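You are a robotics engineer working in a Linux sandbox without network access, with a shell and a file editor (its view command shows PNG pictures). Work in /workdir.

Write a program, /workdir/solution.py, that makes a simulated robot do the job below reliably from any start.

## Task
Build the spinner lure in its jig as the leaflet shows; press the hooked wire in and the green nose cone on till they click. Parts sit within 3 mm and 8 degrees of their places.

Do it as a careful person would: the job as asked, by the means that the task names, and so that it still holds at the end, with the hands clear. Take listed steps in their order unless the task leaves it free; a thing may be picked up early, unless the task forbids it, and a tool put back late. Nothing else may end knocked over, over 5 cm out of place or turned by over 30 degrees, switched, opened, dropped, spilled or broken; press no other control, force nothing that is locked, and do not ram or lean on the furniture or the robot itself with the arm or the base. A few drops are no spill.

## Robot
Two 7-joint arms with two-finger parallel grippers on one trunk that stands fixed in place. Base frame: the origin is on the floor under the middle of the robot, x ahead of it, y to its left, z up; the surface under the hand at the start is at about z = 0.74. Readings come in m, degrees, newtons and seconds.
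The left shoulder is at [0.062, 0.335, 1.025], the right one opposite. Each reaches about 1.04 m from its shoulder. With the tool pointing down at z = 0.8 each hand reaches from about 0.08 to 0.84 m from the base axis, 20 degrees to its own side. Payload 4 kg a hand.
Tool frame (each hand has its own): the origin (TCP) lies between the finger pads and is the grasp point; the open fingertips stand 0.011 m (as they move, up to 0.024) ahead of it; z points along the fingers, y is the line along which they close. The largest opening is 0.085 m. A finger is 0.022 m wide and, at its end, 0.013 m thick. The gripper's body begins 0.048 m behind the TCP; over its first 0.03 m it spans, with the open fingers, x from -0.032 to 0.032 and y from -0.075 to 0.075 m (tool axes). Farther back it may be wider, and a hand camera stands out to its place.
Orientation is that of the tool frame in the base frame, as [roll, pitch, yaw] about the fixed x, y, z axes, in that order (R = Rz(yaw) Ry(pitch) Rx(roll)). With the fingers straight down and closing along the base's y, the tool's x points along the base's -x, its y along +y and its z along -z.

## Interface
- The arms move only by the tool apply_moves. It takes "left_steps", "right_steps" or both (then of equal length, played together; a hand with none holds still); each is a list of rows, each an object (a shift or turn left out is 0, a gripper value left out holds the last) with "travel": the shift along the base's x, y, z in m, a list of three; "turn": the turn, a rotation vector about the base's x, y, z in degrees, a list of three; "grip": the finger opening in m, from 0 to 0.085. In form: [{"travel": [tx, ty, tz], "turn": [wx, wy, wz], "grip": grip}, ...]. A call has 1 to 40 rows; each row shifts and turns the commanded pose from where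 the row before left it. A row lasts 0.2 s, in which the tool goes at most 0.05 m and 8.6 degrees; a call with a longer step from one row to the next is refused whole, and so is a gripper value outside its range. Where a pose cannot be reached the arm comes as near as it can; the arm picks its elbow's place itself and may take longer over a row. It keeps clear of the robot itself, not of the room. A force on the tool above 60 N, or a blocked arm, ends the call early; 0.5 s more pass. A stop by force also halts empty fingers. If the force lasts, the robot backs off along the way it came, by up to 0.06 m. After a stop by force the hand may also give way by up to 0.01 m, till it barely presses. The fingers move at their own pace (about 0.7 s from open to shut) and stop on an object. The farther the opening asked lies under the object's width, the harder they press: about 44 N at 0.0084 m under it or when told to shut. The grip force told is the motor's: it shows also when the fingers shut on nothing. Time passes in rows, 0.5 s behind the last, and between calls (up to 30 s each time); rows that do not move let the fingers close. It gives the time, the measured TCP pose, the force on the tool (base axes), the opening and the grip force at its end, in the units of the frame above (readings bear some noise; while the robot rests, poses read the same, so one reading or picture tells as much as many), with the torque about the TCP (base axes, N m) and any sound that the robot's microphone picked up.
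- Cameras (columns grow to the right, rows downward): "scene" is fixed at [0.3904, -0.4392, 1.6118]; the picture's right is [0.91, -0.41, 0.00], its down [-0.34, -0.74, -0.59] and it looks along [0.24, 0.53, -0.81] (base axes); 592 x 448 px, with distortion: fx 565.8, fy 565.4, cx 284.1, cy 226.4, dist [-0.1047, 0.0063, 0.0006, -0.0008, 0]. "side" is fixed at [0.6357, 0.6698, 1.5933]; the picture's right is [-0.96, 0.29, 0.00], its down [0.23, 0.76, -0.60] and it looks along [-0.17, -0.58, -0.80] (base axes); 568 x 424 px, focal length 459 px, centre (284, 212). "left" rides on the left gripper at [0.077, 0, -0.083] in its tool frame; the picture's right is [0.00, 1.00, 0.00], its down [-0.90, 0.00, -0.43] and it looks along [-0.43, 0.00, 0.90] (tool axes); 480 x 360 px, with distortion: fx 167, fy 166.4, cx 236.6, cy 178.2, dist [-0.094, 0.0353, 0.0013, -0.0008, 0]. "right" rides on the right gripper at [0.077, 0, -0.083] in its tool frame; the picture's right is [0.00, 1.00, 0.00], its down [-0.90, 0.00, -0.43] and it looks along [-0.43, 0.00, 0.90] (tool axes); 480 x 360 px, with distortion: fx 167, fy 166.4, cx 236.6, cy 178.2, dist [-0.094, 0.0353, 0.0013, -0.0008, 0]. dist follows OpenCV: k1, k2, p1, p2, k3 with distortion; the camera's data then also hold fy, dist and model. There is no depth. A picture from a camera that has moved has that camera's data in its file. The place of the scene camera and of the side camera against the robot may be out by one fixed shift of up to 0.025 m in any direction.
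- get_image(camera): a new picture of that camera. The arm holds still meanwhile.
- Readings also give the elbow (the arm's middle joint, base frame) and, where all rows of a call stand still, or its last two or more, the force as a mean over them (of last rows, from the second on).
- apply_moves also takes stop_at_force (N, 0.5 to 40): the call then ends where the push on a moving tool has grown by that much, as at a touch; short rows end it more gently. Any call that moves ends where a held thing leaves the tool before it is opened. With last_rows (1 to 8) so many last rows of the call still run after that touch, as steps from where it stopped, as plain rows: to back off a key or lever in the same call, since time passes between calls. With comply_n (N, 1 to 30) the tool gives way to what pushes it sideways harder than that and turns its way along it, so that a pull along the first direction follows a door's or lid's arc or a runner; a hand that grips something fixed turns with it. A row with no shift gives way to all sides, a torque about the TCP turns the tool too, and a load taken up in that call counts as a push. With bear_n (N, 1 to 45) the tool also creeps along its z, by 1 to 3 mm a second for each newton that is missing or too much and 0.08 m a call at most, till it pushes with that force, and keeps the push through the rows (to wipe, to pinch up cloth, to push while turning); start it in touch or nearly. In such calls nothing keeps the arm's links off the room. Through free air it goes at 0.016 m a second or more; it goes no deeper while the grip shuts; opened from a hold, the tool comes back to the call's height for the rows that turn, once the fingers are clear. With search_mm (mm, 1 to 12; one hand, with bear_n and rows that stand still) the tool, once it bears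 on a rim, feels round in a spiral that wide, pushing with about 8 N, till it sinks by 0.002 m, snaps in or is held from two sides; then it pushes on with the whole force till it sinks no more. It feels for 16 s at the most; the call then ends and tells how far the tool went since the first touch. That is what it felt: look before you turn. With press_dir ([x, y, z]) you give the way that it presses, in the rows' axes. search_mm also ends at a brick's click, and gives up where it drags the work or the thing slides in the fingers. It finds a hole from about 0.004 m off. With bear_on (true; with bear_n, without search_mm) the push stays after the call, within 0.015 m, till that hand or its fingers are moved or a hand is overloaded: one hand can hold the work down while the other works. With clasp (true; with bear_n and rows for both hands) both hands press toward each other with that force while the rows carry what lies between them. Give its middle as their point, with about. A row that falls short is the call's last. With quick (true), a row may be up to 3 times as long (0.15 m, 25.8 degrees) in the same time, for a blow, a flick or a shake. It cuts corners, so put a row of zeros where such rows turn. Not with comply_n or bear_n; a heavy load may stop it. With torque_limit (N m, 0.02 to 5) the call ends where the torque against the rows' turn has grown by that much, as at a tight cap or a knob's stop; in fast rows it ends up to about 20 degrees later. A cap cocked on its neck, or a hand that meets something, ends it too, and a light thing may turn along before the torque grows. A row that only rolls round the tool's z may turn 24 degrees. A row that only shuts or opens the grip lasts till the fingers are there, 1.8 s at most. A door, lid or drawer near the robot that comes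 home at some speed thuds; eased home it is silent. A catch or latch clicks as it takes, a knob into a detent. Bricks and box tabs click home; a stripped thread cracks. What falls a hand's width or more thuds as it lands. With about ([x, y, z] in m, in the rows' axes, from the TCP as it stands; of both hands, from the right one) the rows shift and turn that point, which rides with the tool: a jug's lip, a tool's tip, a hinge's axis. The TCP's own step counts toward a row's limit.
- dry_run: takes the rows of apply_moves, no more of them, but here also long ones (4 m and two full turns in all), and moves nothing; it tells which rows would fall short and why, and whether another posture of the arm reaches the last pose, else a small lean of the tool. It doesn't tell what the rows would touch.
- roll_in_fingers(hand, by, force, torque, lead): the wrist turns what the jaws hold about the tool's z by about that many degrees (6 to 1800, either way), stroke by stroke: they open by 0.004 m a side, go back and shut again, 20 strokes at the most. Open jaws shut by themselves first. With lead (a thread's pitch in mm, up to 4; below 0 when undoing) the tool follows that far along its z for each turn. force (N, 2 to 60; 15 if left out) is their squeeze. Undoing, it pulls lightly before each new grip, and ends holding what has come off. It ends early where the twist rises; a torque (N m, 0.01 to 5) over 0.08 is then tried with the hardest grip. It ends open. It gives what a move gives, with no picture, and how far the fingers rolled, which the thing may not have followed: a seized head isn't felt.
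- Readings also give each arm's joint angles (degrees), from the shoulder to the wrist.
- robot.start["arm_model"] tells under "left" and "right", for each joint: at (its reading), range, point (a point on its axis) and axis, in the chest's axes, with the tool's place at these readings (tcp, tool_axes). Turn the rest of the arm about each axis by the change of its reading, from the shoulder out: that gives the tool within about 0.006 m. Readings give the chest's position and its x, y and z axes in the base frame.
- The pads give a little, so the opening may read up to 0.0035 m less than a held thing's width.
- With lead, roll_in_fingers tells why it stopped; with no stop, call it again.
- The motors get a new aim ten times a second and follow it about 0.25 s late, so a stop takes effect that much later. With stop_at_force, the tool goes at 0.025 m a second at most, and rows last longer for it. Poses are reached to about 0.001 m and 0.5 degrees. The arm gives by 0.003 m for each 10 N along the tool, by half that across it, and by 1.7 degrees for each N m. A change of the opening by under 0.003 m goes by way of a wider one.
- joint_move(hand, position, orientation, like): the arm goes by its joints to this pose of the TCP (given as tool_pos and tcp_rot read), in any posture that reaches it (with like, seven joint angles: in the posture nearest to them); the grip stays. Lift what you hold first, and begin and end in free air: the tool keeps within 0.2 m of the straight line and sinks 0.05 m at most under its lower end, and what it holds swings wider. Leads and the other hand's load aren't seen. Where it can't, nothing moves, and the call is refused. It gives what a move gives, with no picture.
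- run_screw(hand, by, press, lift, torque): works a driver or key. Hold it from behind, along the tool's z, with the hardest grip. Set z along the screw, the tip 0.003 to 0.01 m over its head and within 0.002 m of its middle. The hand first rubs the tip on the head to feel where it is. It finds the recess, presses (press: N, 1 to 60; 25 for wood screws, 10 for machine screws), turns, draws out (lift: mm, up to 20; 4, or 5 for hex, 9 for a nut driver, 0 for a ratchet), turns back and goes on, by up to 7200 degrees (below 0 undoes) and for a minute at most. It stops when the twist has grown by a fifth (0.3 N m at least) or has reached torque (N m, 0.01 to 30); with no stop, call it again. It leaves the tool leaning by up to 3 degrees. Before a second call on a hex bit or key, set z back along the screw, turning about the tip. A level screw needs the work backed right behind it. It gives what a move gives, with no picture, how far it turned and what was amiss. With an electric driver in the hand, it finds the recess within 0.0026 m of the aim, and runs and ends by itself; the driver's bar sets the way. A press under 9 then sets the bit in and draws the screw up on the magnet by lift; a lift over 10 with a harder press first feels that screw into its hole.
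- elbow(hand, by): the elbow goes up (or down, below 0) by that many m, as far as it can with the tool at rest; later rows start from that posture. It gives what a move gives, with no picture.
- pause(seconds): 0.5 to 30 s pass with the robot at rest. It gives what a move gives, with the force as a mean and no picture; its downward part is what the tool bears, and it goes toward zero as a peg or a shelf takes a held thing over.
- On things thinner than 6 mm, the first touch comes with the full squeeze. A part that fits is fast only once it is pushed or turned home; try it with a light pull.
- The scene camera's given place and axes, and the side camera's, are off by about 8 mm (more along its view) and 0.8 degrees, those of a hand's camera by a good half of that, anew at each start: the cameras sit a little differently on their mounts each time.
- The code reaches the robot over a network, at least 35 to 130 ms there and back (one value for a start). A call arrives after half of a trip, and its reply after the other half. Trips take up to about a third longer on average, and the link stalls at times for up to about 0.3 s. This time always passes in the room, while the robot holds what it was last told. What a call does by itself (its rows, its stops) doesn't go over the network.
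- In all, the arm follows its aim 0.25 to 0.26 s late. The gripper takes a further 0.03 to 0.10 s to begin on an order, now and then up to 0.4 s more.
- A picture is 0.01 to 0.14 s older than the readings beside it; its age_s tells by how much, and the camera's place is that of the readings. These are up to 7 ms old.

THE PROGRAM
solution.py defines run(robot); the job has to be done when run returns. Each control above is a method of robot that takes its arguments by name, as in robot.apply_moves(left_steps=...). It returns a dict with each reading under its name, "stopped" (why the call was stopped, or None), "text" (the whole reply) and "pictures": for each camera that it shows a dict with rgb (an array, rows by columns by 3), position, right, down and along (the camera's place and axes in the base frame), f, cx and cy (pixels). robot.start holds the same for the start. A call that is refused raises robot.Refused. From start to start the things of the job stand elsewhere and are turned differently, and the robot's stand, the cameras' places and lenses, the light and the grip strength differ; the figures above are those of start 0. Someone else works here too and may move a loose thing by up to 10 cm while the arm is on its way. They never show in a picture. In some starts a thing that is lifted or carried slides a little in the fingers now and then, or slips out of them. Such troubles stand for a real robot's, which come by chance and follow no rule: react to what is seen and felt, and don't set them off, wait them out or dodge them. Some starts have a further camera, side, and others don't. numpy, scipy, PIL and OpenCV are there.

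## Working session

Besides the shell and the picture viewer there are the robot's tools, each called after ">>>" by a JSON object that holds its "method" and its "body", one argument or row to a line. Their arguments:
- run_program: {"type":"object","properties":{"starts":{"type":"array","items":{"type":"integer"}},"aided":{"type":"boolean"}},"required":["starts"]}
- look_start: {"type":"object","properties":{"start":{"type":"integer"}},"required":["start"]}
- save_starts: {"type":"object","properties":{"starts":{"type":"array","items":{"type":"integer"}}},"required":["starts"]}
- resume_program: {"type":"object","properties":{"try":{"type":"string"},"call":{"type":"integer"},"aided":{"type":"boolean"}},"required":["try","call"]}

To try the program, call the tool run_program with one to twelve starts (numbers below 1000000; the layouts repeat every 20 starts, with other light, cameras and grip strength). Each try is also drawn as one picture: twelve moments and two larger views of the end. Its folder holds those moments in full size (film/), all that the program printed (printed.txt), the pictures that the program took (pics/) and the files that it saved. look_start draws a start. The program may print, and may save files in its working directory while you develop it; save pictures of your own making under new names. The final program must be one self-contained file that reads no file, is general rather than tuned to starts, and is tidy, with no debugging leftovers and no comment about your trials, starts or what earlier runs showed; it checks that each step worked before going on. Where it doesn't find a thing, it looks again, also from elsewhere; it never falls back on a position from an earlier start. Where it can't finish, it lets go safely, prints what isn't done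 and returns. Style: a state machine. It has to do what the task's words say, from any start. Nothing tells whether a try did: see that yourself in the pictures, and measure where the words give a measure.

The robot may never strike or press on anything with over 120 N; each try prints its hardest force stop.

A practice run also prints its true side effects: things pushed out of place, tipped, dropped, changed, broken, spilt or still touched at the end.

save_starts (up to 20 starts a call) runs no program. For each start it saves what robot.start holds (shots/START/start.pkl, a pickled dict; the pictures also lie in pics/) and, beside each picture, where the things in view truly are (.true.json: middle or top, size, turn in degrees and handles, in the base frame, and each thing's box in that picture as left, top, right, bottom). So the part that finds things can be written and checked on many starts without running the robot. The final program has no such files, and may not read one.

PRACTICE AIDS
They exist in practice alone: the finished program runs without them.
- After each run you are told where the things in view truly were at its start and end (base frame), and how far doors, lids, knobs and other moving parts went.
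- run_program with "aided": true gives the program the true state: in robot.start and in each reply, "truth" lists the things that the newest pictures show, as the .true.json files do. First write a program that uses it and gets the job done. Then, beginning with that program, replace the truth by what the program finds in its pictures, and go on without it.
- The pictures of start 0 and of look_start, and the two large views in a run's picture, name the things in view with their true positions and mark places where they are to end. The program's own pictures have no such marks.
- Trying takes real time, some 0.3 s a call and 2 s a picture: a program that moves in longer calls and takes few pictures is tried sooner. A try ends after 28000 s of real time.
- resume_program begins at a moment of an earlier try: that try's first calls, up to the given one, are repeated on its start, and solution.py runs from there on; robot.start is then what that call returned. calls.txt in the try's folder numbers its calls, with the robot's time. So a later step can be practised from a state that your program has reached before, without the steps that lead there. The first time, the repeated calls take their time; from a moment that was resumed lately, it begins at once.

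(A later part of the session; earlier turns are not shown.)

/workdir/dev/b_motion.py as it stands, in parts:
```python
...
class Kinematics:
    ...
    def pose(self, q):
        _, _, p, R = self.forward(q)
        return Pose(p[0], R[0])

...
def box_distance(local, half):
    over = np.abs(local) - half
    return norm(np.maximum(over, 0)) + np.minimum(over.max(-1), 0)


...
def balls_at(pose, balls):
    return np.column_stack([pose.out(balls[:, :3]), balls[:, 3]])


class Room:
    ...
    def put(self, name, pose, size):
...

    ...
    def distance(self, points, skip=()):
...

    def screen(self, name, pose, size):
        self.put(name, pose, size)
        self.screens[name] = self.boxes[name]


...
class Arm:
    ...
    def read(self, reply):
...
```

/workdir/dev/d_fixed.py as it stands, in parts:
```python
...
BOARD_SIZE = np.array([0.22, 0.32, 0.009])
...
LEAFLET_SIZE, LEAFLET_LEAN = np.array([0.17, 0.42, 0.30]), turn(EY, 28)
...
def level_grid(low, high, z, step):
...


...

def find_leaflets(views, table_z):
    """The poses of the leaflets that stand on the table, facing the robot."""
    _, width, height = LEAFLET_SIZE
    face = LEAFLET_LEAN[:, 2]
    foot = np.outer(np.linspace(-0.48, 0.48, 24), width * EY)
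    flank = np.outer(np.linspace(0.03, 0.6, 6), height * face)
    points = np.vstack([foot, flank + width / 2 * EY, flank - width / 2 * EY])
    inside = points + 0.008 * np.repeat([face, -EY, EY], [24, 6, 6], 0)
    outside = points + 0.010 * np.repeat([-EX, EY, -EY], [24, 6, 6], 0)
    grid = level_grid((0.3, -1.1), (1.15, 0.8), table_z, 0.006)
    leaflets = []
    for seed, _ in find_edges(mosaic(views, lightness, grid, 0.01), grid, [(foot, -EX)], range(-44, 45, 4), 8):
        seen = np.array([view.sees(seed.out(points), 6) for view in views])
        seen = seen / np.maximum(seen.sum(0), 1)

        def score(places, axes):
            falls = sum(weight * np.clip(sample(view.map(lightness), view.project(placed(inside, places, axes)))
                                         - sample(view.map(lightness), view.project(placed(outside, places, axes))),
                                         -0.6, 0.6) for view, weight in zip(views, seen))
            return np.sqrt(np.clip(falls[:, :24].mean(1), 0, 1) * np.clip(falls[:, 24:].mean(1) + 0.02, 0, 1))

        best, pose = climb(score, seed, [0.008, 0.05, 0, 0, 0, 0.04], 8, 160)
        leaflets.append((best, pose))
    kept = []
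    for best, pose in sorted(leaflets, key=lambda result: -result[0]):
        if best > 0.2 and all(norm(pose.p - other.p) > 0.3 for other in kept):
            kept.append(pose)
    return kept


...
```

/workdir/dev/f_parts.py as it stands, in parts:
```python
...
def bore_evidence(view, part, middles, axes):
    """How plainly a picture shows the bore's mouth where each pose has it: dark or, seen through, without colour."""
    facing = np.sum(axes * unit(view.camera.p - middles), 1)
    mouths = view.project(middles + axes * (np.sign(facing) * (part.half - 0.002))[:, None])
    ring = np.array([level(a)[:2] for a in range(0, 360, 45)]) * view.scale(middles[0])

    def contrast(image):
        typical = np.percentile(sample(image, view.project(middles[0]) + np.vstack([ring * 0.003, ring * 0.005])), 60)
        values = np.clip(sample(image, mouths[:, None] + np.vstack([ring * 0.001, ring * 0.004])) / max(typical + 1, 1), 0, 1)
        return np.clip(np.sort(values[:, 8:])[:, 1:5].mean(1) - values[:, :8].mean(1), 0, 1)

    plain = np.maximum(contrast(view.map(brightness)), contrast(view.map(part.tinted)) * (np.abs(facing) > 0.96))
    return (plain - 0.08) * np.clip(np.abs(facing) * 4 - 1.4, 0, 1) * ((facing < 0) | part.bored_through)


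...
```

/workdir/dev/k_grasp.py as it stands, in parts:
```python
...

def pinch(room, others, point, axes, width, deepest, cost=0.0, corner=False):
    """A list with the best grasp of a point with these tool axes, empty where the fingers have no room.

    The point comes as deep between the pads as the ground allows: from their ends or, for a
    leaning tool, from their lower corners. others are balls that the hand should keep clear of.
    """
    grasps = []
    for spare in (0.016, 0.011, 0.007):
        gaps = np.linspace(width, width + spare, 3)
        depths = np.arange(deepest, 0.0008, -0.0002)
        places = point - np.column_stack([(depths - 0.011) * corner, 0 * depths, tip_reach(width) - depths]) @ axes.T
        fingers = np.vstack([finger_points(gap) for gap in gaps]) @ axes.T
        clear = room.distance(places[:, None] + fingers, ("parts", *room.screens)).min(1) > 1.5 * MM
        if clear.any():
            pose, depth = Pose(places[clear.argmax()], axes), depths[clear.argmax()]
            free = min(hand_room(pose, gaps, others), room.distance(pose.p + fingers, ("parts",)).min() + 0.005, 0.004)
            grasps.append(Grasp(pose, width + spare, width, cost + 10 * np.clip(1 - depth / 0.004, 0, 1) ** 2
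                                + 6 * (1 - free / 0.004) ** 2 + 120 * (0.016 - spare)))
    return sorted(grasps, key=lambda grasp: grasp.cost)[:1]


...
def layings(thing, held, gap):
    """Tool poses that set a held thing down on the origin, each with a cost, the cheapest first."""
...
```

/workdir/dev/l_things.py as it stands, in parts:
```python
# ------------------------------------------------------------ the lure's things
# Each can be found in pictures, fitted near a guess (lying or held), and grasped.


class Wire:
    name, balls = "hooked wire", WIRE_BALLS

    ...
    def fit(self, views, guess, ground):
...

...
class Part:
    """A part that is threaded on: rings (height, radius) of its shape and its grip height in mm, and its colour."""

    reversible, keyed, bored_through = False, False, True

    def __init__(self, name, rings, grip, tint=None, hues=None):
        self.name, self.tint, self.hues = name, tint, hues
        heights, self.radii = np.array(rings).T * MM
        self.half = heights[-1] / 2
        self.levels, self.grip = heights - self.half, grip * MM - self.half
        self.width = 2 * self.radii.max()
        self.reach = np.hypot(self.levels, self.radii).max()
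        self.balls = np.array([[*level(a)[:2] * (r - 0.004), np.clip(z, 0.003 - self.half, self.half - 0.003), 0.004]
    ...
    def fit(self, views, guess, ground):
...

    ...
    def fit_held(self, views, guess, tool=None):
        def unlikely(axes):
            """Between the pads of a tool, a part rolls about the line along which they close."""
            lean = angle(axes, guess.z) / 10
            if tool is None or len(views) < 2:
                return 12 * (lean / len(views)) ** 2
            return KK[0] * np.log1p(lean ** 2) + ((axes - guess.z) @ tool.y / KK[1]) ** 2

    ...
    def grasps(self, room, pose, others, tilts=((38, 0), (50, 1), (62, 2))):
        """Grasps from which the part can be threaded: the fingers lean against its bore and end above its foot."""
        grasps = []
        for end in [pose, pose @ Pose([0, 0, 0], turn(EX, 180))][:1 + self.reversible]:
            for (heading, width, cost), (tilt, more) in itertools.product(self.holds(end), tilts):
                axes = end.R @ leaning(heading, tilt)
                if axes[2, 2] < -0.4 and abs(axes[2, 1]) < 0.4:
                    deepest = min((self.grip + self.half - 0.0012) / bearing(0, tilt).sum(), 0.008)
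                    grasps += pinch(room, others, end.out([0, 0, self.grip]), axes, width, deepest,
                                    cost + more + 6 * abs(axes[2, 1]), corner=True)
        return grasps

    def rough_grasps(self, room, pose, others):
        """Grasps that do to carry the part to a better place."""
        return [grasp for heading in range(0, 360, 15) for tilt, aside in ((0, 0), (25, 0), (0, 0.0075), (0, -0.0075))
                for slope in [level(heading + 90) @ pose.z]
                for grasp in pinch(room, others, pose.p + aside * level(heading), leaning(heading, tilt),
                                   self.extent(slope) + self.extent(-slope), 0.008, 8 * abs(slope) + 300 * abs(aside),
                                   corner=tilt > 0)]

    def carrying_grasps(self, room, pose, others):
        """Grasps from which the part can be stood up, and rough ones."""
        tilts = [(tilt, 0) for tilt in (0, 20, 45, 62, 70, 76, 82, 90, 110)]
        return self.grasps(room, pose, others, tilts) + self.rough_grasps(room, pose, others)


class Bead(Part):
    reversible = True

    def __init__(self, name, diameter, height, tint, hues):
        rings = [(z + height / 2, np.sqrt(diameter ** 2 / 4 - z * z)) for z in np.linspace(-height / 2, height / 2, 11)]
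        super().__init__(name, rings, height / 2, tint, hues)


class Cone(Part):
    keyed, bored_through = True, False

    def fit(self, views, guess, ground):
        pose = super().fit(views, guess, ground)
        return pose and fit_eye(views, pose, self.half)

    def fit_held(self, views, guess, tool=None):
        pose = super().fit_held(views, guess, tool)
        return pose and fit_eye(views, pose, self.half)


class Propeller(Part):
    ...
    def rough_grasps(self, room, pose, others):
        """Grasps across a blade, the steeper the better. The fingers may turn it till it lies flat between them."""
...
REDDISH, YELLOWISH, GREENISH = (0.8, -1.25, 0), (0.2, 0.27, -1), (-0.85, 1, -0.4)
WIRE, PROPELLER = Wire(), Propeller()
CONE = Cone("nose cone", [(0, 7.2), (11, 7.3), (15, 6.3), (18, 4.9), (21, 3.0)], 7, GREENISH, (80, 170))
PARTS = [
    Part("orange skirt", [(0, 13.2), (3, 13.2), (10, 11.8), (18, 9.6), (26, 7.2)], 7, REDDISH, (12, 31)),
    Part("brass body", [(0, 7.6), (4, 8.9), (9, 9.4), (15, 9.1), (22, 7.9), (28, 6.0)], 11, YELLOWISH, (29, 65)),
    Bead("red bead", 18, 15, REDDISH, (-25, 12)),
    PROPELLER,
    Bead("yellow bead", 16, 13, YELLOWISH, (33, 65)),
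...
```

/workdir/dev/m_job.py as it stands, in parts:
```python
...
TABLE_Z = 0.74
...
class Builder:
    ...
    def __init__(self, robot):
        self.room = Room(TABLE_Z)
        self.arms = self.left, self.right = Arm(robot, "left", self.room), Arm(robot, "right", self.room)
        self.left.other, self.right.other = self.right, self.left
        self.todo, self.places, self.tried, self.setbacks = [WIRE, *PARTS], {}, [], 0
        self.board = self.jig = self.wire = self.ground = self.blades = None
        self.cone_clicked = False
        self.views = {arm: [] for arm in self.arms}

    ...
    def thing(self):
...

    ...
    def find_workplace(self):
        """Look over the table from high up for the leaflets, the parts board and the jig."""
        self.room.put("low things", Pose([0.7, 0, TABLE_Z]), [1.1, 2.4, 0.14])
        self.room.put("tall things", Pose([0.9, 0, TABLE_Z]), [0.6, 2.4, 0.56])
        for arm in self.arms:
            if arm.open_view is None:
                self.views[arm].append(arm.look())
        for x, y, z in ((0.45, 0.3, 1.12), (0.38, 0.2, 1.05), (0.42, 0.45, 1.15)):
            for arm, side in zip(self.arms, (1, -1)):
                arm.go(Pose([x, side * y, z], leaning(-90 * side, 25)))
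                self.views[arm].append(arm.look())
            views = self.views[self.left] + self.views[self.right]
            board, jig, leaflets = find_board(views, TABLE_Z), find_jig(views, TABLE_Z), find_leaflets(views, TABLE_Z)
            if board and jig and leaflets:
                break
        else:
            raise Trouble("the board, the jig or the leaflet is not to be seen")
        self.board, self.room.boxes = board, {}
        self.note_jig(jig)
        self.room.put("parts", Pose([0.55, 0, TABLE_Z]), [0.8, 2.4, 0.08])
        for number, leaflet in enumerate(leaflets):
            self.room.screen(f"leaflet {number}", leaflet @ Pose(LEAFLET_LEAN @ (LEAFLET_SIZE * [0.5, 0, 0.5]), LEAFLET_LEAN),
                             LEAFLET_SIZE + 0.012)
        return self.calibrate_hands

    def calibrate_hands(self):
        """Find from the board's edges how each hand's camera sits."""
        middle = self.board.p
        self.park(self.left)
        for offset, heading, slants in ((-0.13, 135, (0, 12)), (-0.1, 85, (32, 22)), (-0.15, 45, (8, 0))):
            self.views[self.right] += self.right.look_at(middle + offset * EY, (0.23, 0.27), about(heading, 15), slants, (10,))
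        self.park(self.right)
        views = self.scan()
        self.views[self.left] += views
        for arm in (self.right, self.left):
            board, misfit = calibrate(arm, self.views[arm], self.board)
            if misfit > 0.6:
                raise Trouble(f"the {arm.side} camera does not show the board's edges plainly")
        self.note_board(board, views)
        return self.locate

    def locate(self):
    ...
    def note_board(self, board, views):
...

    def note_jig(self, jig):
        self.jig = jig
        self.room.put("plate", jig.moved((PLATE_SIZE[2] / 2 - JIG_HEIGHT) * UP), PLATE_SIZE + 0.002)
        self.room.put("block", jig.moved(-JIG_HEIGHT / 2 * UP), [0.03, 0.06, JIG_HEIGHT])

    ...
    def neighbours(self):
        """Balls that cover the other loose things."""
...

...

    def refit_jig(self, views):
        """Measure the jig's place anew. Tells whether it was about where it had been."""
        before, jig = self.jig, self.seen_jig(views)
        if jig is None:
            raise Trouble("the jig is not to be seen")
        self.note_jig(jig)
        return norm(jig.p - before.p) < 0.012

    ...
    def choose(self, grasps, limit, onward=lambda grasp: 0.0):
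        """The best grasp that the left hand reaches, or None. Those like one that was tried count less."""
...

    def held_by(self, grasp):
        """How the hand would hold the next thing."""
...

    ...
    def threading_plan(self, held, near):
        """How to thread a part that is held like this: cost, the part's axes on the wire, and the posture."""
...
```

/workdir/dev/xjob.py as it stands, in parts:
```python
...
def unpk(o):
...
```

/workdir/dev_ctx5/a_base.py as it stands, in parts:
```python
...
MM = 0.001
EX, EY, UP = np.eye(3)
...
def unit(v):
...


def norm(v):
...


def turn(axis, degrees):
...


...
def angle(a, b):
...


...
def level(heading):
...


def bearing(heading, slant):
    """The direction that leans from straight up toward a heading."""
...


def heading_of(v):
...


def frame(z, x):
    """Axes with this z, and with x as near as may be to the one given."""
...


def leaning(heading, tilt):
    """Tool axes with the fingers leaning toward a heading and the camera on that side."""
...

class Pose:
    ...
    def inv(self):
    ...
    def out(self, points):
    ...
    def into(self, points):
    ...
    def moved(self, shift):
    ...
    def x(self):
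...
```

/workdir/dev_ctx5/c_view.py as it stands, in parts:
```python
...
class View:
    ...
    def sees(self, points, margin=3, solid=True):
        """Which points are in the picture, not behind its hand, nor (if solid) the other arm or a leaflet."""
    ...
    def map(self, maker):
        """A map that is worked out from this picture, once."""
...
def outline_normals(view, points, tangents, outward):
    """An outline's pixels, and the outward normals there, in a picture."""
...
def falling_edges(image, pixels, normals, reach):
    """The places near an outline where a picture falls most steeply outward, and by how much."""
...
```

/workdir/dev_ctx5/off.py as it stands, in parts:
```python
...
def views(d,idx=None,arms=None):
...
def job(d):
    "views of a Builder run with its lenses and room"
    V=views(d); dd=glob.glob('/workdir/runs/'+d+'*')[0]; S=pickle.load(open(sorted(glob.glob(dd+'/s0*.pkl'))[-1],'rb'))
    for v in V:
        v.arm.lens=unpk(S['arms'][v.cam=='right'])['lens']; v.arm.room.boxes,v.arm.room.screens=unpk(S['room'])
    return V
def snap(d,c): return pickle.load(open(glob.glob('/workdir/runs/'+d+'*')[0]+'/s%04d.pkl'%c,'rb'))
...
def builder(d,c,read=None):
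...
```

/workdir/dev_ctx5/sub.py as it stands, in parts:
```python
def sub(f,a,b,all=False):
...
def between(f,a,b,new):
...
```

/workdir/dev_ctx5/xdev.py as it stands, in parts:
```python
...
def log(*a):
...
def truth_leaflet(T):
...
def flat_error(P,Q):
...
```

```bash
cd /workdir/dev; python3 - <<'E'
exec(open('/workdir/dev/sub.py').read())
sub('l_things.py',"return KK[0] * np.log1p(lean ** 2) + ((axes - guess.z) @ tool.y / KK[1]) ** 2","return 0.8 * np.log1p(lean ** 2) + ((axes - guess.z) @ tool.y / 0.13) ** 2")
sub('f_parts.py',"""    plain = np.maximum(contrast(view.map(brightness)), contrast(view.map(part.tinted)) * (np.abs(facing) > 0.96))
""","""    seen_through = contrast(view.map(part.tinted)) * (np.abs(facing) > 0.96) * part.bored_through
    plain = np.maximum(contrast(view.map(brightness)), seen_through)
""")
E
cat sub.py; sed -i 's/for KK in .*/for KK in (0,):/' /tmp/t1.py; time python3 /tmp/t1.py
```

```text
def sub(f,a,b,all=False):
    s=open(f).read(); assert s.count(a)==1 or (all and s.count(a)),(f,a,s.count(a)); open(f,'w').write(s.replace(a,b))
def between(f,a,b,new):
    s=open(f).read(); i=s.index(a); j=s.index(b,i+1) if b else len(s); open(f,'w').write(s[:i]+new+s[j:])
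lying 024_start70 76 yellow bead 52 136 0.67
lying 024_start70 80 yellow bead 53 136 0.74
99 123
0 51/26 ora None/2 | 54/65 yel 13/0 h210 | 58/58 red None/2 | 51/50 red 0/40 | 51/53 red 57/54 h196 | 51/56 red 56/53 h192 | 51/59 red 48/47 h190 | 51/62 red 42/40 h188 | 51/111 nos 12/0 h-6 | 70/94 yel 0/7 | 70/96 yel 0/13 | 73/24 ora None/0
real	0m31.491s
user	0m26.279s
sys	0m6.561s
```

```bash
cd /workdir/dev; cat xdev.py | head -120; cat /workdir/runs/024_start70/log.txt | head -12
```

```text
import pickle, os, time as _time
np.set_printoptions(precision=4, suppress=True, linewidth=200)
class Spy:
    "records calls, pictures and truth"
    def __init__(s, robot, verbose=False):
        s._r = robot; s.start = robot.start; s.Refused = robot.Refused; s.truth = {}; s.n = 0; s.verbose = verbose; s.tag=''
        s._t(robot.start); s.last = robot.start; s.wall={}; s.calls=0
    def _t(s, o):
        for t in o.get('truth', []) or []: s.truth[t['name']] = t
    def __getattr__(s, name):
        f = getattr(s._r, name)
        def g(**k):
            t0=_time.time()
            try: o = f(**k)
            except s.Refused as e: log('    REFUSED',name,k.get('hand'),str(e)[:100]); raise
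            s.calls+=1; s._t(o); w=s.wall.setdefault(name,[0,0]); w[0]+=1; w[1]+=_time.time()-t0
            if 'left_tool_pos' in o: s.last = o
            if 'search_mm' in k: s.felt=(o['stopped'] or '')[:110],o.get('heard')
            if name == 'get_image':
                p = dict(o['pictures'][k['camera']]); p['cam'] = k['camera']; p['tag'] = s.tag
                p['read'] = {a: v for a, v in s.last.items() if a not in ('pictures', 'arm_model', 'text', 'truth')}
                p['truth'] = dict(s.truth)
                pickle.dump(p, open('p%03d.pkl' % s.n, 'wb')); s.n += 1
            return o
        return g
def setup(robot):
    spy = Spy(robot); room = Room(0.74)
    L, R = Arm(spy, 'left', room), Arm(spy, 'right', room); L.other, R.other = R, L
    return spy, room, L, R
def truth_room(spy, room):
    T = spy.truth
    if 'lure leaflet' in T:
        t = T['lure leaflet']; f = level(t['yaw'] + 90); b = np.array([*t['centre'][:2], 0.74]) - f * 0.0965
        Rl = turn(UP, t['yaw'] + 90) @ turn(EY, 28)
        room.put('leaflet', Pose(b + Rl @ [0.1, 0, 0.15], Rl), [0.2, 0.44, 0.32])
    t = T['lure jig']; room.put('jig', Pose(t['centre'], turn(UP, t['yaw'])), t['size'])
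    t = T['lure parts board']; b = Pose([*t['centre'][:2], 0.7445], turn(UP, t['yaw'])); room.put('board', b, [.32,.22,.009])
    room.put('holder', b @ Pose([-.105,.055,.02]), [.05,.025,.04])
def eye_pose(target, dist, heading, tilt, off=0):
    R = leaning(heading, tilt)
    d = R @ LENS.R @ np.array([0, -np.sin(np.radians(off)), np.cos(np.radians(off))])
    return Pose(np.array(target) - d * dist - R @ LENS.p, R)
def log(*a):
    with open('log.txt','a') as f: print(*a,file=f)
def best_view(a,target,dist,headings,tilts,off=5):
    C=[]
    for hd in headings:
        for t in tilts:
            P=eye_pose(target,dist,hd,t,off); q,c=a.posture(P,near=a.q,margin=0.012)
            if q is not None: C.append((c,hd,t,P,q))
    if not C: log('no view',target,headings,tilts); return None
    c,hd,t,P,q=min(C,key=lambda z:z[0]); a.go(P,q); log(a.side,a.robot.tag,hd,t,'%.1f'%c,np.round(q),a.reply['time']); return a.look()
def truth_wire(t):
    s=level(t['yaw']); d=level(t['yaw']-90)*np.sin(np.radians(t['tilt']))+UP*np.cos(np.radians(t['tilt']))
    R=frame(d,s); return Pose(np.array(t['centre'])-R@[.011,0,.027],R)
def wire_error(W,t):
    return '%s dir %.1f tilt %.1f roll %.0f'%(np.round((W.out([.011,0,.027])-t['centre'])*1000,1),(heading_of(W.x)-t['yaw']+180)%360-180,angle(W.z,UP)-t['tilt'],np.degrees(np.arcsin(W.x[2])))
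def truth_board(T):
    t=T['lure parts board']; return Pose([*t['centre'][:2],.749],turn(UP,t['yaw']+90))
NAMES=['lure skirt','brass lure body','red bead','lure propeller','yellow bead','nose cone']
def truth_balls(T,skip=()):
    B=[]
    for n in NAMES:
        if n in skip or n not in T: continue
        t=T[n]; c=np.array(t['centre'])
        if 'prop' in n: B+=[[*(c+level(t['yaw'])*u),.0075] for u in (-.021,-.01,0,.01,.021)]
        else: B+=[[*(c+UP*u),t['size'][0]/2] for u in np.array([-1,1])*max(0,t['size'][2]-t['size'][0])/2]
    return np.array(B)
def state(a,what):
    r=a.reply; log('%-14s t %.1f'%(what,r['time']),a.side[0],'p',np.round(a.pose.p*1000,1),'aim-p',np.round((a.aim.p-a.pose.p)*1000,1),'F',a.force,'T',r[a.side+'_wrist_torque'],'gap %.1f'%(a.gap*1000),r[a.side+'_grasp_force'],r['stopped'] or '',{k:v for k,v in r.items() if not k.startswith(('left','right','chest')) and k not in('text','time','stopped','truth','pictures')} or '')
def prelude(robot):
    spy, room, L, R = setup(robot)
    spy.tag='start'; VL,VR=[L.look()],[R.look()]
    truth_room(spy, room); room.put('parts',Pose([.5,.1,.74]),[.7,.8,.07])
    B = np.array(spy.truth['lure parts board']['centre']); B[2]=0.745
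    spy.tag='rcal'
    if L.pose.p[1]<B[1]+0.2: L.go(Pose([0.38,B[1]+0.25,1.08],L.pose.R))
    VR+=[best_view(R,B+[0,-.13,0],.24,[150,120],[15,5],10),best_view(R,B+[0,-.10,0],.22,[90,75],[50,45],10),best_view(R,B+[0,-.15,0],.22,[30,45,60],[25,15],10)]
    R.go(Pose([0.36,B[1]-0.62,0.98],leaning(70,20)))
    truth_room(spy, room)
    spy.tag='survey'
    for dy in (0.13,0.0,-0.15): VL.append(best_view(L,B+[0,dy,0],.26,[-90,-80,-100],[25,20],18))
    VL+=[best_view(L,B+[0,-.08,0],.26,[-20,-30],[45,35,25,15],10),best_view(L,B+[0,.08,0],.24,[30,10,-10],[10,0,20],15)]
    VL,VR=[v for v in VL if v],[v for v in VR if v]
    calibrate(R,VR,truth_board(spy.truth)); top,_=calibrate(L,VL,truth_board(spy.truth))
    return spy,room,L,R,VL,Ground(top,.74)
def resumed(robot,run):
    s=pickle.load(open('/workdir/runs/007_start22/start.pkl','rb')) if not os.path.exists('/workdir/runs/%s/start.pkl'%run) else pickle.load(open('/workdir/runs/%s/start.pkl'%run,'rb'))
    log([k for k in robot.start])
    r=robot.pause(seconds=.5); st=dict(s); st.update(r); st['truth']=s['truth']+list(r.get('truth') or []); robot.start=st
    spy,room,L,R=setup(robot); C=pickle.load(open('/workdir/runs/%s/lens.pkl'%run,'rb')); pickle.dump(C,open('lens.pkl','wb'))
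    L.lens,R.lens=Pose(*C['left']),Pose(*C['right']); L.look(); R.look()
    truth_room(spy, room); room.put('parts',Pose([.5,.1,.74]),[.7,.8,.07])
    return spy,room,L,R
BYNAME=dict(zip(NAMES,PARTS))
def truth_part(T,n):
    t=T[n]; c=np.array(t['centre'])
    if n=='nose cone' and t['tilt']<10: c=c-.003*UP
    return c
def part_error(P,T,n):
    return '%s tilt %.0f/%d'%(np.round((P.p-truth_part(T,n))*1000,1),angle(P.z,UP),T[n]['tilt'])
def truth_jig(T):
    t=T['lure jig']; return Pose([*t['centre'][:2],.792],turn(UP,t['yaw']+90))
def truth_leaflet(T):
    t=T['lure leaflet']; return Pose(np.array([*t['centre'][:2],.74])-level(t['yaw']+90)*.0965,turn(UP,t['yaw']+90))
def flat_error(P,Q):
    return 'None' if P is None else '%s %.1f'%(np.round(Q.into(P.p)*1000,1),(heading_of(P.x)-heading_of(Q.x)+90)%180-90)
def leaflet_box(room,name,P):
    room.screen(name,P@Pose(LEAFLET_LEAN@(LEAFLET_SIZE*[.5,0,.5]),LEAFLET_LEAN),LEAFLET_SIZE+.012)
def prop_error(P,T):
    t=T['lure propeller']; return '%s yaw %.0f tilt %.0f/%d'%(np.round((P.p-t['centre'])*1000,1),(heading_of(P.x)-t['yaw']+90)%180-90,angle(P.z,UP),t['tilt'])
find_workplace:hooked wire c0 p0 t0 cpu1
  board [10. -5.  0.] 0.0 jig [  8.9 -11.1   0. ] -0.4 leaflets [array([ 0.92, -0.05,  0.83])]
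calibrate_hands:hooked wire c6 p4 t8 cpu8
  places(5) hook [ 1.3  1.2 -1.8] dir -1.0 tilt -3.5 roll -3 | oran [ 0.8  0.  -0.8] tilt 0/0 | bras [-0.   0.4  1. ] tilt 0/0 | red  [-1.2  0.2  0.8] tilt 0/0 | prop [-0.2  0.7  0.8] yaw -1 tilt 2/0 | yell [-0.8  0.5  2. ] tilt 0/0 | nose [ 0.5  0.2 -0.3] tilt 0/0 yaw 54
  board [-0.3  0.3  0. ] 0.0 holder [0.055 0.105 0.017] [7, 5]
locate:hooked wire c26 p12 t52 cpu26
  at [0.2 0.5 1.7] dir -0.3 tilt -0.2 roll -4 pick
pick:hooked wire c31 p14 t80 cpu28
  grasp cost 0.1 open 28/12 head -124 tilt 0 [-5.  -0.  18.4]
  gap 11.8 [-0.2  0.4 -0.9]
hand_over:hooked wire c45 p15 t104 cpu29
  load(3) [0.9 1.  2.7] dir 7.3 tilt 0.4 roll -2 moved [ 0.  -0.7  0.3] [ 0. -2.  0.] gap 11.4
```

```bash
cd /workdir/dev; python3 - <<'E'
exec(open('/workdir/dev/sub.py').read())
between('d_fixed.py','def find_leaflets(','    grid = level_grid((0.3, -1.1)','''def leaflet_outline(count):
    """Points along a leaflet's foot and up its flanks, with their tangents and outward normals."""
    _, width, height = LEAFLET_SIZE
    face, counts = LEAFLET_LEAN[:, 2], [4 * count, count, count]
    foot = np.outer(np.linspace(-0.48, 0.48, 4 * count), width * EY)
    flank = np.outer(np.linspace(0.03, 0.6, count), height * face)
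    return (np.vstack([foot, flank + width / 2 * EY, flank - width / 2 * EY]),
            np.repeat([EY, face, face], counts, 0), np.repeat([-face, EY, -EY], counts, 0))


def match_leaflet(view, leaflet, reach):
    points, tangents, outward = leaflet_outline(10)
    keep = view.sees(leaflet.out(points), 3 + reach, solid=False)
    pixels, normals = outline_normals(view, leaflet.out(points[keep]), tangents[keep] @ leaflet.R.T, outward[keep] @ leaflet.R.T)
    edges, strength = falling_edges(view.map(lightness), pixels, normals, reach)
    return points[keep], edges, normals, np.clip(strength / 0.15 - 0.5, 0, 1)


def fit_leaflet(views, leaflet):
    return fit(views, leaflet, match_leaflet, (14, 8, 4, 2), [0.01, 0.01, 1e-5, 1e-5, 1e-5, 0.03])[0]


def find_leaflets(views, table_z):
    """The poses of the leaflets that stand on the table, facing the robot."""
    points, _, outward = leaflet_outline(6)
    inside, outside = points - 0.008 * outward, points + 0.01 * unit(outward * [1, 1, 0])
''')
sub('d_fixed.py',"[(foot, -EX)]","[(points[:24], -EX)]")
E
cat > /tmp/t1.py <<'E'
exec(open('/workdir/dev/off.py').read())
for d in sorted(glob.glob('/workdir/runs/02[014]_*')):
    r=os.path.basename(d); V=job(r); V=[v for v in V if v.tag.startswith(('find_work','calibrate'))]
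    S=unpk(snap(r,int(sorted(glob.glob(d+'/s0*.pkl'))[1][-8:-4]))['room'])[1]
    T=V[-1].truth; s=r
    for name,(box,half) in S.items():
        L=box@Pose(LEAFLET_LEAN@(LEAFLET_SIZE*[.5,0,.5]),LEAFLET_LEAN).inv()
        F=fit_leaflet(V,L); F2=fit_leaflet(V,F)
        t=[truth_leaflet({'lure leaflet':x}) for n,x in T.items() if 'leaflet' in n]
        t=min(t,key=lambda p:norm(p.p-L.p)) if t else L
        s+=' | %s -> %s -> %s'%(flat_error(L,t),flat_error(F,t),flat_error(F2,F))
    print(s.replace('  ',' '))
E
time python3 /tmp/t1.py
```

```text
020_start20 | [2.5 0.6 0. ] -1.1 -> [ 3.4 -0.2 0. ] 0.1 -> [ 0. -0. 0.] 0.0
020_start44 | [ 2.4 -2.7 0. ] 0.0 -> [4.9 1.3 0. ] -0.2 -> [-0.  0.2 0. ] -0.0 | [ -63.1 -773.7  0. ] -3.6 -> [ -67.4 -774.  -0. ] -3.0 -> [ 0. 0. -0.] 0.1
020_start45 | [3.6 2.6 0. ] -1.3 -> [3.8 0.2 0. ] -0.3 -> [ 0. -0. 0.] 0.0
020_start47 | [0.8 0.7 0. ] -0.3 -> [4.1 1.4 0. ] -0.3 -> [ 0. -0. 0.] 0.0
020_start48 | [8.3 2.1 0. ] -0.1 -> [4.8 0.1 0. ] 0.7 -> [ 0. -0. 0.] 0.0
020_start49 | [1.8 4.3 0. ] 0.0 -> [3.6 1. 0. ] -0.1 -> [-0. -0.1 0. ] 0.0 | [ 121.3 -318.2  0. ] 47.4 -> [ 110.8 -317.3  0. ] 46.9 -> [-0.  0.8 0. ] 0.0 | [  5.1 -763.7  0. ] 2.0 -> [  2.4 -761.3  -0. ] 0.5 -> [-0.9 -0.4 -0. ] -0.4
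021_start51 | [3.1 4.1 0. ] 0.3 -> [ 4.4 -0.2 0. ] 0.5 -> [ 0. -0.1 0. ] 0.0 | [ 191.6 -454.9  0. ] -13.0 -> [ 195.7 -454.8  0. ] -11.9 -> [ 0.1 0.7 -0. ] 0.3
021_start52 | [4.5 2.6 0. ] -0.6 -> [4.1 0.6 0. ] -0.2 -> [-0. -0. 0.] 0.0
021_start54 | [1.5 7.4 0. ] -0.5 -> [3.8 1. 0. ] -0.5 -> [-0. -0. 0.] 0.0
021_start55 | [ 4.7 -2.3 0. ] -1.0 -> [2.8 0.4 0. ] -0.6 -> [-0. 0. 0.] 0.0
021_start58 | [-0. 5. 0.] -1.0 -> [4.4 0.6 0. ] 0.5 -> [ 0. -0. 0.] 0.0 | [ 224.4 -471.9  0. ] 16.5 -> [ 234.9 -471.3  0. ] 17.2 -> [ 0.1 -0.6 0. ] 0.0
021_start65 | [ 1.4 -0.7 0. ] -1.0 -> [2.9 0.2 0. ] -0.4 -> [0. 0. 0.] 0.0 | [104.2 615.2  0. ] -10.8 -> [103.9 616.8  0. ] -12.1 -> [0. 0.1 0. ] -0.0
021_start68 | [0.9 2.3 0. ] 0.1 -> [3.7 0.4 0. ] 0.4 -> [ 0. -0. 0.] 0.0
024_start51 | [3.7 3.8 0. ] 0.1 -> [ 4.6 -0.1 0. ] 0.5 -> [ 0. -0.1 0. ] 0.0 | [ 193.2 -452.8  0. ] -12.7 -> [ 191.6 -453.4  -0. ] -13.2 -> [-0.9 0.4 -0. ] -0.4
024_start70 | [19.5 -2.4 0. ] 0.7 -> [ 3.9 -0.3 0. ] 0.4 -> [-0. 0. 0.] -0.0
024_start73 | [-1.5 1.8 0. ] -0.9 -> [4.1 0.8 0. ] 0.3 -> [ 0. -0. 0.] 0.0 | [ 13.3 796.9  0. ] -6.4 -> [ 5.2 791.1 -0. ] -6.1 -> [-0.  1.6 -0. ] 0.0
024_start76 | [1.4 6.2 0. ] -0.9 -> [3.7 1. 0. ] -0.3 -> [ 0. -0. 0.] 0.0
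024_start77 | [ 5.7 -2.7 0. ] 0.2 -> [ 3.4 -0.6 0. ] 0.6 -> [-0. 0. 0.] 0.0 | [-124.8 -806.5  0. ] -8.9 -> [-118.7 -810.3  0. ] -9.5 -> [-0. -0.4 0. ] -0.1
024_start79 | [3.5 1.4 0. ] -0.9 -> [4.4 0.3 0. ] 0.1 -> [ 0. -0. 0.] 0.0
real	0m22.273s
user	0m20.538s
sys	0m1.766s
```

```bash
cd /workdir/dev; python3 - <<'E'
exec(open('/workdir/dev/sub.py').read())
sub('k_grasp.py','def pinch(room, others, point, axes, width, deepest, cost=0.0, corner=False):','def pinch(room, others, point, axes, width, deepest, cost=0.0, corner=0):')
sub('k_grasp.py','''    The point comes as deep between the pads as the ground allows: from their ends or, for a
    leaning tool, from their lower corners. others are balls that the hand should keep clear of.
''','''    The point comes as deep between the pads as the ground allows: from their ends or from one of their
    corners (1 or -1, as the tool leans). others are balls that the hand should keep clear of.
''')
sub('k_grasp.py','("parts",)).min() + 0.005, 0.004)','("parts",)).min() + 0.0025, 0.004)')
sub('l_things.py','cost + more + 6 * abs(axes[2, 1]), corner=True)','cost + more + 6 * abs(axes[2, 1]), corner=1)')
between('l_things.py','''    def rough_grasps(self, room, pose, others):
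        """Grasps that do to carry''','    def carrying_grasps(self, room','''    def rough_grasps(self, room, pose, others):
        """Grasps that do to carry the part to a better place. Beside a wall, the pads take it with their sides."""
        grasps, balls = [], balls_at(pose, self.balls)
        for heading in range(0, 360, 10):
            closing = level(heading + 90)
            spread, slope = (balls[:, :3] - pose.p) @ closing, abs(closing @ pose.z)
            low, high = (spread - balls[:, 3]).min(), (spread + balls[:, 3]).max()
            for tilt, aside in ROUGH_WAYS:
                point = pose.p + (low + high) / 2 * closing + aside * MM * level(heading)
                for grasp in pinch(room, others, point, leaning(heading, tilt), high - low, 0.008,
                                   self.slipperiness * min(slope, 1.3 - slope) + 0.3 * abs(aside),
                                   corner=np.sign(tilt) * (aside == 0)):
                    grasp.narrowest = min(grasp.width, self.width, 2 * self.half)
                    grasps.append(grasp)
        return grasps

''')
sub('l_things.py','''    reversible, keyed, bored_through = False, False, True
''','''    reversible, keyed, bored_through, slipperiness = False, False, True, 8
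''')
sub('l_things.py','''class Bead(Part):
    reversible = True
''','''class Bead(Part):
    reversible, slipperiness = True, 2
''')
sub('l_things.py','''class Cone(Part):
    keyed, bored_through = True, False
''','''class Cone(Part):
    keyed, bored_through = True, False

    def __init__(self):
        super().__init__("nose cone", [(0, 7.2), (11, 7.3), (15, 6.3), (18, 4.9), (21, 3.0)], 7, GREENISH, (80, 170))
        self.balls = np.vstack([self.balls, [0, 0, self.half + 0.003, 0.003]])
''')
sub('l_things.py','''WIRE, PROPELLER = Wire(), Propeller()
CONE = Cone("nose cone", [(0, 7.2), (11, 7.3), (15, 6.3), (18, 4.9), (21, 3.0)], 7, GREENISH, (80, 170))
''','''WIRE, PROPELLER, CONE = Wire(), Propeller(), Cone()
''')
sub('l_things.py','''# Each can be found in pictures, fitted near a guess (lying or held), and grasped.

''','''# Each can be found in pictures, fitted near a guess (lying or held), and grasped.

ROUGH_WAYS = [(0, 0), (0, 7.5), (0, -7.5), (12, -7.5), (-12, 7.5), (25, 0), (-25, 0), (45, 0), (-45, 0), (62, 0)]

''')
sub('m_job.py','''        self.board, self.room.boxes = board, {}
        self.note_jig(jig)
        self.room.put("parts", Pose([0.55, 0, TABLE_Z]), [0.8, 2.4, 0.08])
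        for number, leaflet in enumerate(leaflets):
            self.room.screen(f"leaflet {number}", leaflet @ Pose(LEAFLET_LEAN @ (LEAFLET_SIZE * [0.5, 0, 0.5]), LEAFLET_LEAN),
                             LEAFLET_SIZE + 0.012)
''','''        self.board, self.room.boxes = board, {}
        self.room.put("parts", Pose([0.55, 0, TABLE_Z]), [0.8, 2.4, 0.08])
        self.note_jig(jig)
        self.note_leaflets(leaflets)
''')
sub('m_job.py','''        self.note_board(board, views)
        return self.locate
''','''        self.refit_leaflets(self.views[self.left] + self.views[self.right])
        self.note_board(board, views)
        return self.locate
''')
sub('m_job.py','''    def note_jig(self, jig):
''','''    def note_leaflets(self, leaflets):
        self.leaflets = leaflets
        body = Pose(LEAFLET_LEAN @ (LEAFLET_SIZE * [0.5, 0, 0.5]), LEAFLET_LEAN)
        for number, leaflet in enumerate(leaflets):
            self.room.screen(f"leaflet {number}", leaflet @ body, LEAFLET_SIZE + 0.012)

    def note_jig(self, jig):
''')
sub('m_job.py','''    def refit_jig(self, views):
''','''    def refit_leaflets(self, views):
        self.note_leaflets([fit_leaflet(views, leaflet) for leaflet in self.leaflets])

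    def refit_jig(self, views):
''')
sub('m_job.py','self.board = self.jig = self.wire = self.ground = self.blades = None','self.board = self.jig = self.leaflets = self.wire = self.ground = self.blades = None')
E
cat > /tmp/t2.py <<'E'
exec(open('/workdir/dev/off.py').read())
b,T=builder('024_start70',599)
print(b.thing.name,b.jig.p,heading_of(b.jig.x),b.board.p,b.jig.into(b.places[b.thing].p),b.places[b.thing].z)
def plan(b):
    t0=time.time()
    grasps=b.thing.carrying_grasps(b.room,b.places[b.thing],b.neighbours()); t1=time.time()
    for g in grasps: g.cost+=layings(b.thing,b.held_by(g),g.narrowest)[0][0]
    t2=time.time(); g=b.choose(grasps,40)
    return g,len(grasps),(t1-t0,t2-t1,time.time()-t2)
g,n,t=plan(b); print(n,np.round(t,1),g and (round(g.cost,1),round(heading_of(g.pose.x)),round(angle(g.pose.z,-UP)),g.width,g.opening,g.pose.into(b.places[b.thing].p)))
E
time python3 /tmp/t2.py
```

```text
nose cone [ 0.5107 -0.216   0.792 ] 0.26158292392735 [0.5197 0.1453 0.749 ] [ 0.0312  0.0698 -0.0433] [-0.9398 -0.3407  0.0281]
24 [6.6 0.2 0.3] (np.float64(21.8), 90, 45, np.float64(0.027802521394121753), np.float64(0.04380252139412175), array([0.0094, 0.0018, 0.0213]))
real	0m7.774s
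user	0m7.915s
sys	0m0.056s
```

```bash
cd /workdir/dev; python3 - <<'E'
exec(open('/workdir/dev/sub.py').read())
sub('k_grasp.py','''    grasps = []
    for spare in (0.016''','''    grasps, room = [], room.near(point, 0.08)
    for spare in (0.016''')
sub('k_grasp.py','''("parts", *room.screens)).min(1)''','''room.screens).min(1)''')
sub('k_grasp.py','''room.distance(pose.p + fingers, ("parts",)).min()''','''room.distance(pose.p + fingers).min()''')
sub('b_motion.py','''    def screen(self, name, pose, size):''','''    def near(self, point, within):
        """The room with no more than its solid things near a point."""
        room = copy.copy(self)
        room.boxes = {name: (pose, half) for name, (pose, half) in self.boxes.items()
                      if name != "parts" and box_distance(pose.into(point), half) < within}
        return room

    def screen(self, name, pose, size):''')
E
cat > /tmp/t2.py <<'E'
exec(open('/workdir/dev/off.py').read())
import sys
rng=np.random.default_rng(int(sys.argv[1]))
cases=[('024_start70',599),('024_start73',None),('024_start76',None),('024_start77',None),('024_start79',None),('024_start51',None)]
def lastlocate(r):
    l=[x for x in open('/workdir/runs/%s/log.txt'%r) if x.startswith('locate:nose')][0]; return int(l.split(' c')[-2].split()[0])
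def rest(part,z):
    "a resting pose on a plane"
    if rng.random()<.2: R=turn(UP,rng.uniform(0,360))
    elif isinstance(part,Bead): R=frame(bearing(rng.uniform(0,360),rng.uniform(40,140)),UP)
    elif part is PROPELLER: R=turn(UP,rng.uniform(0,360))@turn(EX,rng.choice([32,85,0]))
    else: R=turn(UP,rng.uniform(0,360))@turn(EY,{'o':103,'b':95,'n':92}[part.name[0]])
    B=balls_at(Pose([0,0,0],R),part.balls); return Pose([0,0,z-(B[:,2]-B[:,3]).min()],R)
def plan(b):
    g=b.choose(b.thing.grasps(b.room,b.places[b.thing],b.neighbours()),5.5,lambda grasp:b.threading_plan(b.held_by(grasp),grasp.q)[0])
    if g: return g,'direct'
    grasps=b.thing.carrying_grasps(b.room,b.places[b.thing],b.neighbours())
    for g in grasps: g.cost+=layings(b.thing,b.held_by(g),g.narrowest)[0][0]
    return b.choose(grasps,40),'aside%d'%len(grasps)
t0=time.time()
while time.time()-t0<float(sys.argv[2]):
    r,c=cases[rng.integers(len(cases))]; b,T=builder(r,c or lastlocate(r))
    part=PARTS[rng.integers(6)]; b.todo=[part]; b.places={}; b.tried=[]
    kind=rng.choice(sys.argv[3].split(','))
    box,half=b.room.boxes[{'plate':'plate','top':'block','ontop':'block','board':'board','holder':'holder','leaf':'leaflet 0'}[kind]]
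    z={'top':.7544,'ontop':.7544,'holder':.749}.get(kind,.74); P=rest(part,z)
    if kind=='leaf':
        L=box@Pose(LEAFLET_LEAN@(LEAFLET_SIZE*[.5,0,.5]),LEAFLET_LEAN).inv(); p=L.out([-.06,rng.uniform(-.2,.2),0]); d=L.x
    elif kind=='ontop': p=box.out([rng.uniform(.028,.04)*rng.choice([-1,1]),rng.uniform(-.055,.055),0]); d=0*UP
    else:
        k=rng.integers(2); s=rng.choice([-1,1]); l=np.zeros(3); l[k]=s*(half[k]+.04); l[1-k]=rng.uniform(-1,1)*half[1-k]; p=box.out(l); d=-s*box.R[:,k]
    P=Pose([*p[:2],P.p[2]],P.R)
    for i in range(400):
        B=balls_at(P,part.balls)
        if (box_distance(box.into(B[:,:3]),half)-B[:,3]).min()<(-.0005 if kind!='leaf' else 0): break
        P=P.moved(.0003*d)
    b.places[part]=P
    if kind=='holder' and np.any(np.abs(b.board.into(P.p)[:2])>BOARD_SIZE[:2]/2): continue
    g,how=plan(b)
    print(kind,r[-2:],part.name[:4],'lean %.0f'%angle(P.z,UP),np.round(P.p*1000),np.round(b.jig.into(P.p)[:2]*1000),how,g and 'cost %.1f h%.0f t%.0f w%.0f'%(g.cost,heading_of(g.pose.x),angle(g.pose.z,-UP),g.width*1000),flush=True)
E
(python3 /tmp/t2.py 1 240 plate,top,ontop > /tmp/o1.txt 2>&1 &  python3 /tmp/t2.py 2 240 plate,board,holder,leaf > /tmp/o2.txt 2>&1; wait); cat /tmp/o1.txt /tmp/o2.txt | awk '{n[$1]++; if($0~/None/)f[$1]++} END{for(k in n)print k,n[k],f[k]}'; cat /tmp/o1.txt /tmp/o2.txt | grep -E "None|cost [123][0-9]\." | sort | head -70
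```

```text
ontop 21 11
board 14 
plate 41 19
leaf 15 1
holder 18 
top 14 14
board 51 nose lean 92 [298. -32. 747.] [-107.  185.] aside24 cost 15.8 h-170 t45 w27
board 70 nose lean 92 [456. -22. 747.] [-54. 195.] aside13 cost 17.8 h90 t25 w28
board 77 yell lean 92 [614. 233. 748.] [108. 546.] aside30 cost 13.0 h-80 t45 w17
holder 51 yell lean 75 [449. 169. 757.] [ 49. 382.] aside8 cost 13.6 h100 t12 w17
holder 70 nose lean 92 [595. 237. 756.] [ 87. 453.] aside12 cost 20.0 h160 t0 w28
holder 70 yell lean 111 [554. 228. 757.] [ 45. 444.] aside16 cost 12.0 h-160 t12 w17
holder 70 yell lean 89 [554. 237. 757.] [ 45. 453.] aside8 cost 18.2 h10 t0 w15
holder 76 oran lean 103 [398. 246. 760.] [ 40. 462.] aside21 cost 18.0 h0 t25 w31
holder 76 red  lean 113 [447. 239. 759.] [ 89. 455.] aside8 cost 12.0 h170 t12 w19
holder 77 nose lean 92 [574. 165. 756.] [ 67. 479.] aside8 cost 20.6 h0 t0 w28
holder 77 yell lean 114 [619. 149. 758.] [113. 463.] aside17 cost 10.7 h-31 t4 w16
leaf 51 bras lean 95 [673. -97. 749.] [266. 110.] aside366 cost 18.7 h10 t45 w31
leaf 51 oran lean 103 [ 677. -117.  751.] [269.  90.] aside366 cost 19.0 h10 t45 w32
leaf 51 oran lean 103 [633.  94. 751.] [231. 302.] aside366 cost 16.8 h-10 t12 w26
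leaf 70 bras lean 95 [761.  -7. 749.] [251. 208.] aside366 cost 20.0 h170 t45 w28
leaf 70 prop lean 32 [743. -55. 748.] [233. 159.] aside33 None
leaf 73 bras lean 95 [613. -42. 749.] [254. 119.] aside366 cost 19.6 h0 t45 w31
leaf 76 bras lean 95 [586.  65. 749.] [228. 280.] aside366 cost 20.0 h-160 t45 w26
leaf 77 yell lean 60 [726.  32. 749.] [219. 345.] aside383 cost 15.9 h-160 t12 w17
leaf 79 nose lean 92 [652. -40. 747.] [243. 172.] aside363 cost 16.6 h160 t45 w15
leaf 79 red  lean 131 [680. 154. 750.] [273. 367.] aside384 cost 11.3 h0 t12 w19
ontop 51 oran lean 103 [ 442. -242.  765.] [ 30. -28.] aside80 None
ontop 70 nose lean 92 [ 474. -241.  762.] [-37. -25.] aside94 cost 18.9 h-10 t62 w27
ontop 70 yell lean 109 [ 545. -262.  763.] [ 34. -47.] aside220 None
ontop 73 oran lean 103 [ 400. -140.  765.] [40. 25.] aside111 cost 17.4 h-170 t45 w26
ontop 73 red  lean 0 [ 395. -151.  763.] [35. 13.] aside61 None
ontop 73 yell lean 43 [ 394. -179.  763.] [ 33. -14.] aside46 None
ontop 76 bras lean 95 [ 390. -217.  764.] [30. -2.] aside23 None
ontop 76 nose lean 92 [ 324. -170.  762.] [-36.  46.] aside178 cost 16.8 h0 t62 w15
ontop 76 oran lean 103 [ 395. -213.  765.] [36.  2.] aside48 None
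ontop 76 prop lean 0 [ 390. -245.  762.] [ 30. -29.] aside17 None
ontop 76 prop lean 0 [ 392. -224.  762.] [32. -8.] aside14 None
ontop 76 prop lean 85 [ 393. -201.  763.] [33. 15.] aside10 None
ontop 76 red  lean 85 [ 328. -248.  763.] [-32. -33.] aside104 None
ontop 77 nose lean 92 [ 546. -266.  762.] [36. 48.] aside202 cost 20.4 h-110 t62 w22
ontop 77 red  lean 53 [ 543. -340.  764.] [ 33. -26.] aside78 None
ontop 79 nose lean 92 [ 372. -238.  762.] [-40. -23.] aside105 cost 18.3 h-20 t62 w28
plate 51 bras lean 95 [ 350. -188.  749.] [-60.  28.] aside50 cost 19.7 h0 t45 w26
plate 51 bras lean 95 [ 390. -289.  749.] [-23. -75.] aside43 None
plate 51 bras lean 95 [ 470. -177.  749.] [61. 36.] aside62 None
plate 51 nose lean 0 [ 358. -203.  751.] [-52.  12.] aside13 None
plate 51 nose lean 92 [ 469. -240.  747.] [ 58. -27.] aside32 None
plate 70 oran lean 0 [ 569. -270.  754.] [ 58. -54.] aside115 None
plate 70 oran lean 103 [ 547. -287.  751.] [ 36. -72.] aside69 None
plate 70 red  lean 132 [ 566. -218.  750.] [55. -2.] aside24 None
plate 70 red  lean 98 [ 565. -182.  749.] [55. 34.] aside19 None
plate 73 bras lean 95 [ 304. -188.  749.] [-57. -22.] aside34 None
plate 73 bras lean 95 [319. -95. 749.] [-40.  71.] aside72 cost 18.0 h-80 t45 w31
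plate 73 nose lean 92 [ 339. -242.  747.] [-23. -76.] aside56 cost 18.5 h-70 t0 w15
plate 73 yell lean 115 [ 415. -185.  749.] [ 54. -21.] aside14 None
plate 76 nose lean 92 [ 412. -242.  747.] [ 52. -27.] aside9 None
plate 76 oran lean 0 [ 418. -221.  754.] [58. -6.] aside58 None
plate 76 oran lean 103 [ 339. -294.  751.] [-21. -78.] aside67 cost 13.7 h-70 t0 w28
plate 76 oran lean 103 [ 370. -293.  751.] [ 10. -78.] aside65 None
plate 76 oran lean 103 [ 419. -254.  751.] [ 59. -38.] aside43 cost 21.4 h10 t0 w29
plate 76 yell lean 77 [ 319. -285.  748.] [-41. -69.] aside41 cost 18.7 h-90 t0 w17
plate 77 bras lean 95 [ 464. -242.  749.] [-46.  73.] aside131 cost 15.0 h80 t45 w25
plate 77 nose lean 0 [ 562. -306.  752.] [53.  8.] aside15 None
plate 77 oran lean 103 [ 520. -237.  751.] [11. 77.] aside64 cost 10.2 h70 t45 w30
plate 77 oran lean 103 [ 549. -237.  751.] [40. 77.] aside119 cost 11.9 h110 t45 w31
plate 77 prop lean 0 [ 572. -356.  748.] [ 62. -42.] aside13 None
plate 77 red  lean 102 [ 550. -245.  749.] [40. 69.] aside46 cost 15.9 h80 t45 w18
plate 79 nose lean 0 [ 464. -197.  751.] [53. 18.] aside15 None
plate 79 oran lean 103 [ 469. -204.  751.] [57. 11.] aside36 None
plate 79 prop lean 85 [ 422. -285.  748.] [ 10. -70.] aside0 None
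plate 79 red  lean 124 [ 444. -285.  750.] [ 32. -70.] aside35 None
plate 79 yell lean 136 [ 428. -147.  749.] [17. 68.] aside11 cost 13.5 h90 t45 w18
plate 79 yell lean 71 [ 358. -264.  748.] [-54. -48.] aside25 cost 12.6 h-170 t12 w16
top 51 bras lean 95 [ 438. -212.  764.] [28.  1.] aside13 None
top 51 yell lean 104 [ 412. -176.  763.] [ 3. 38.] aside10 None
```

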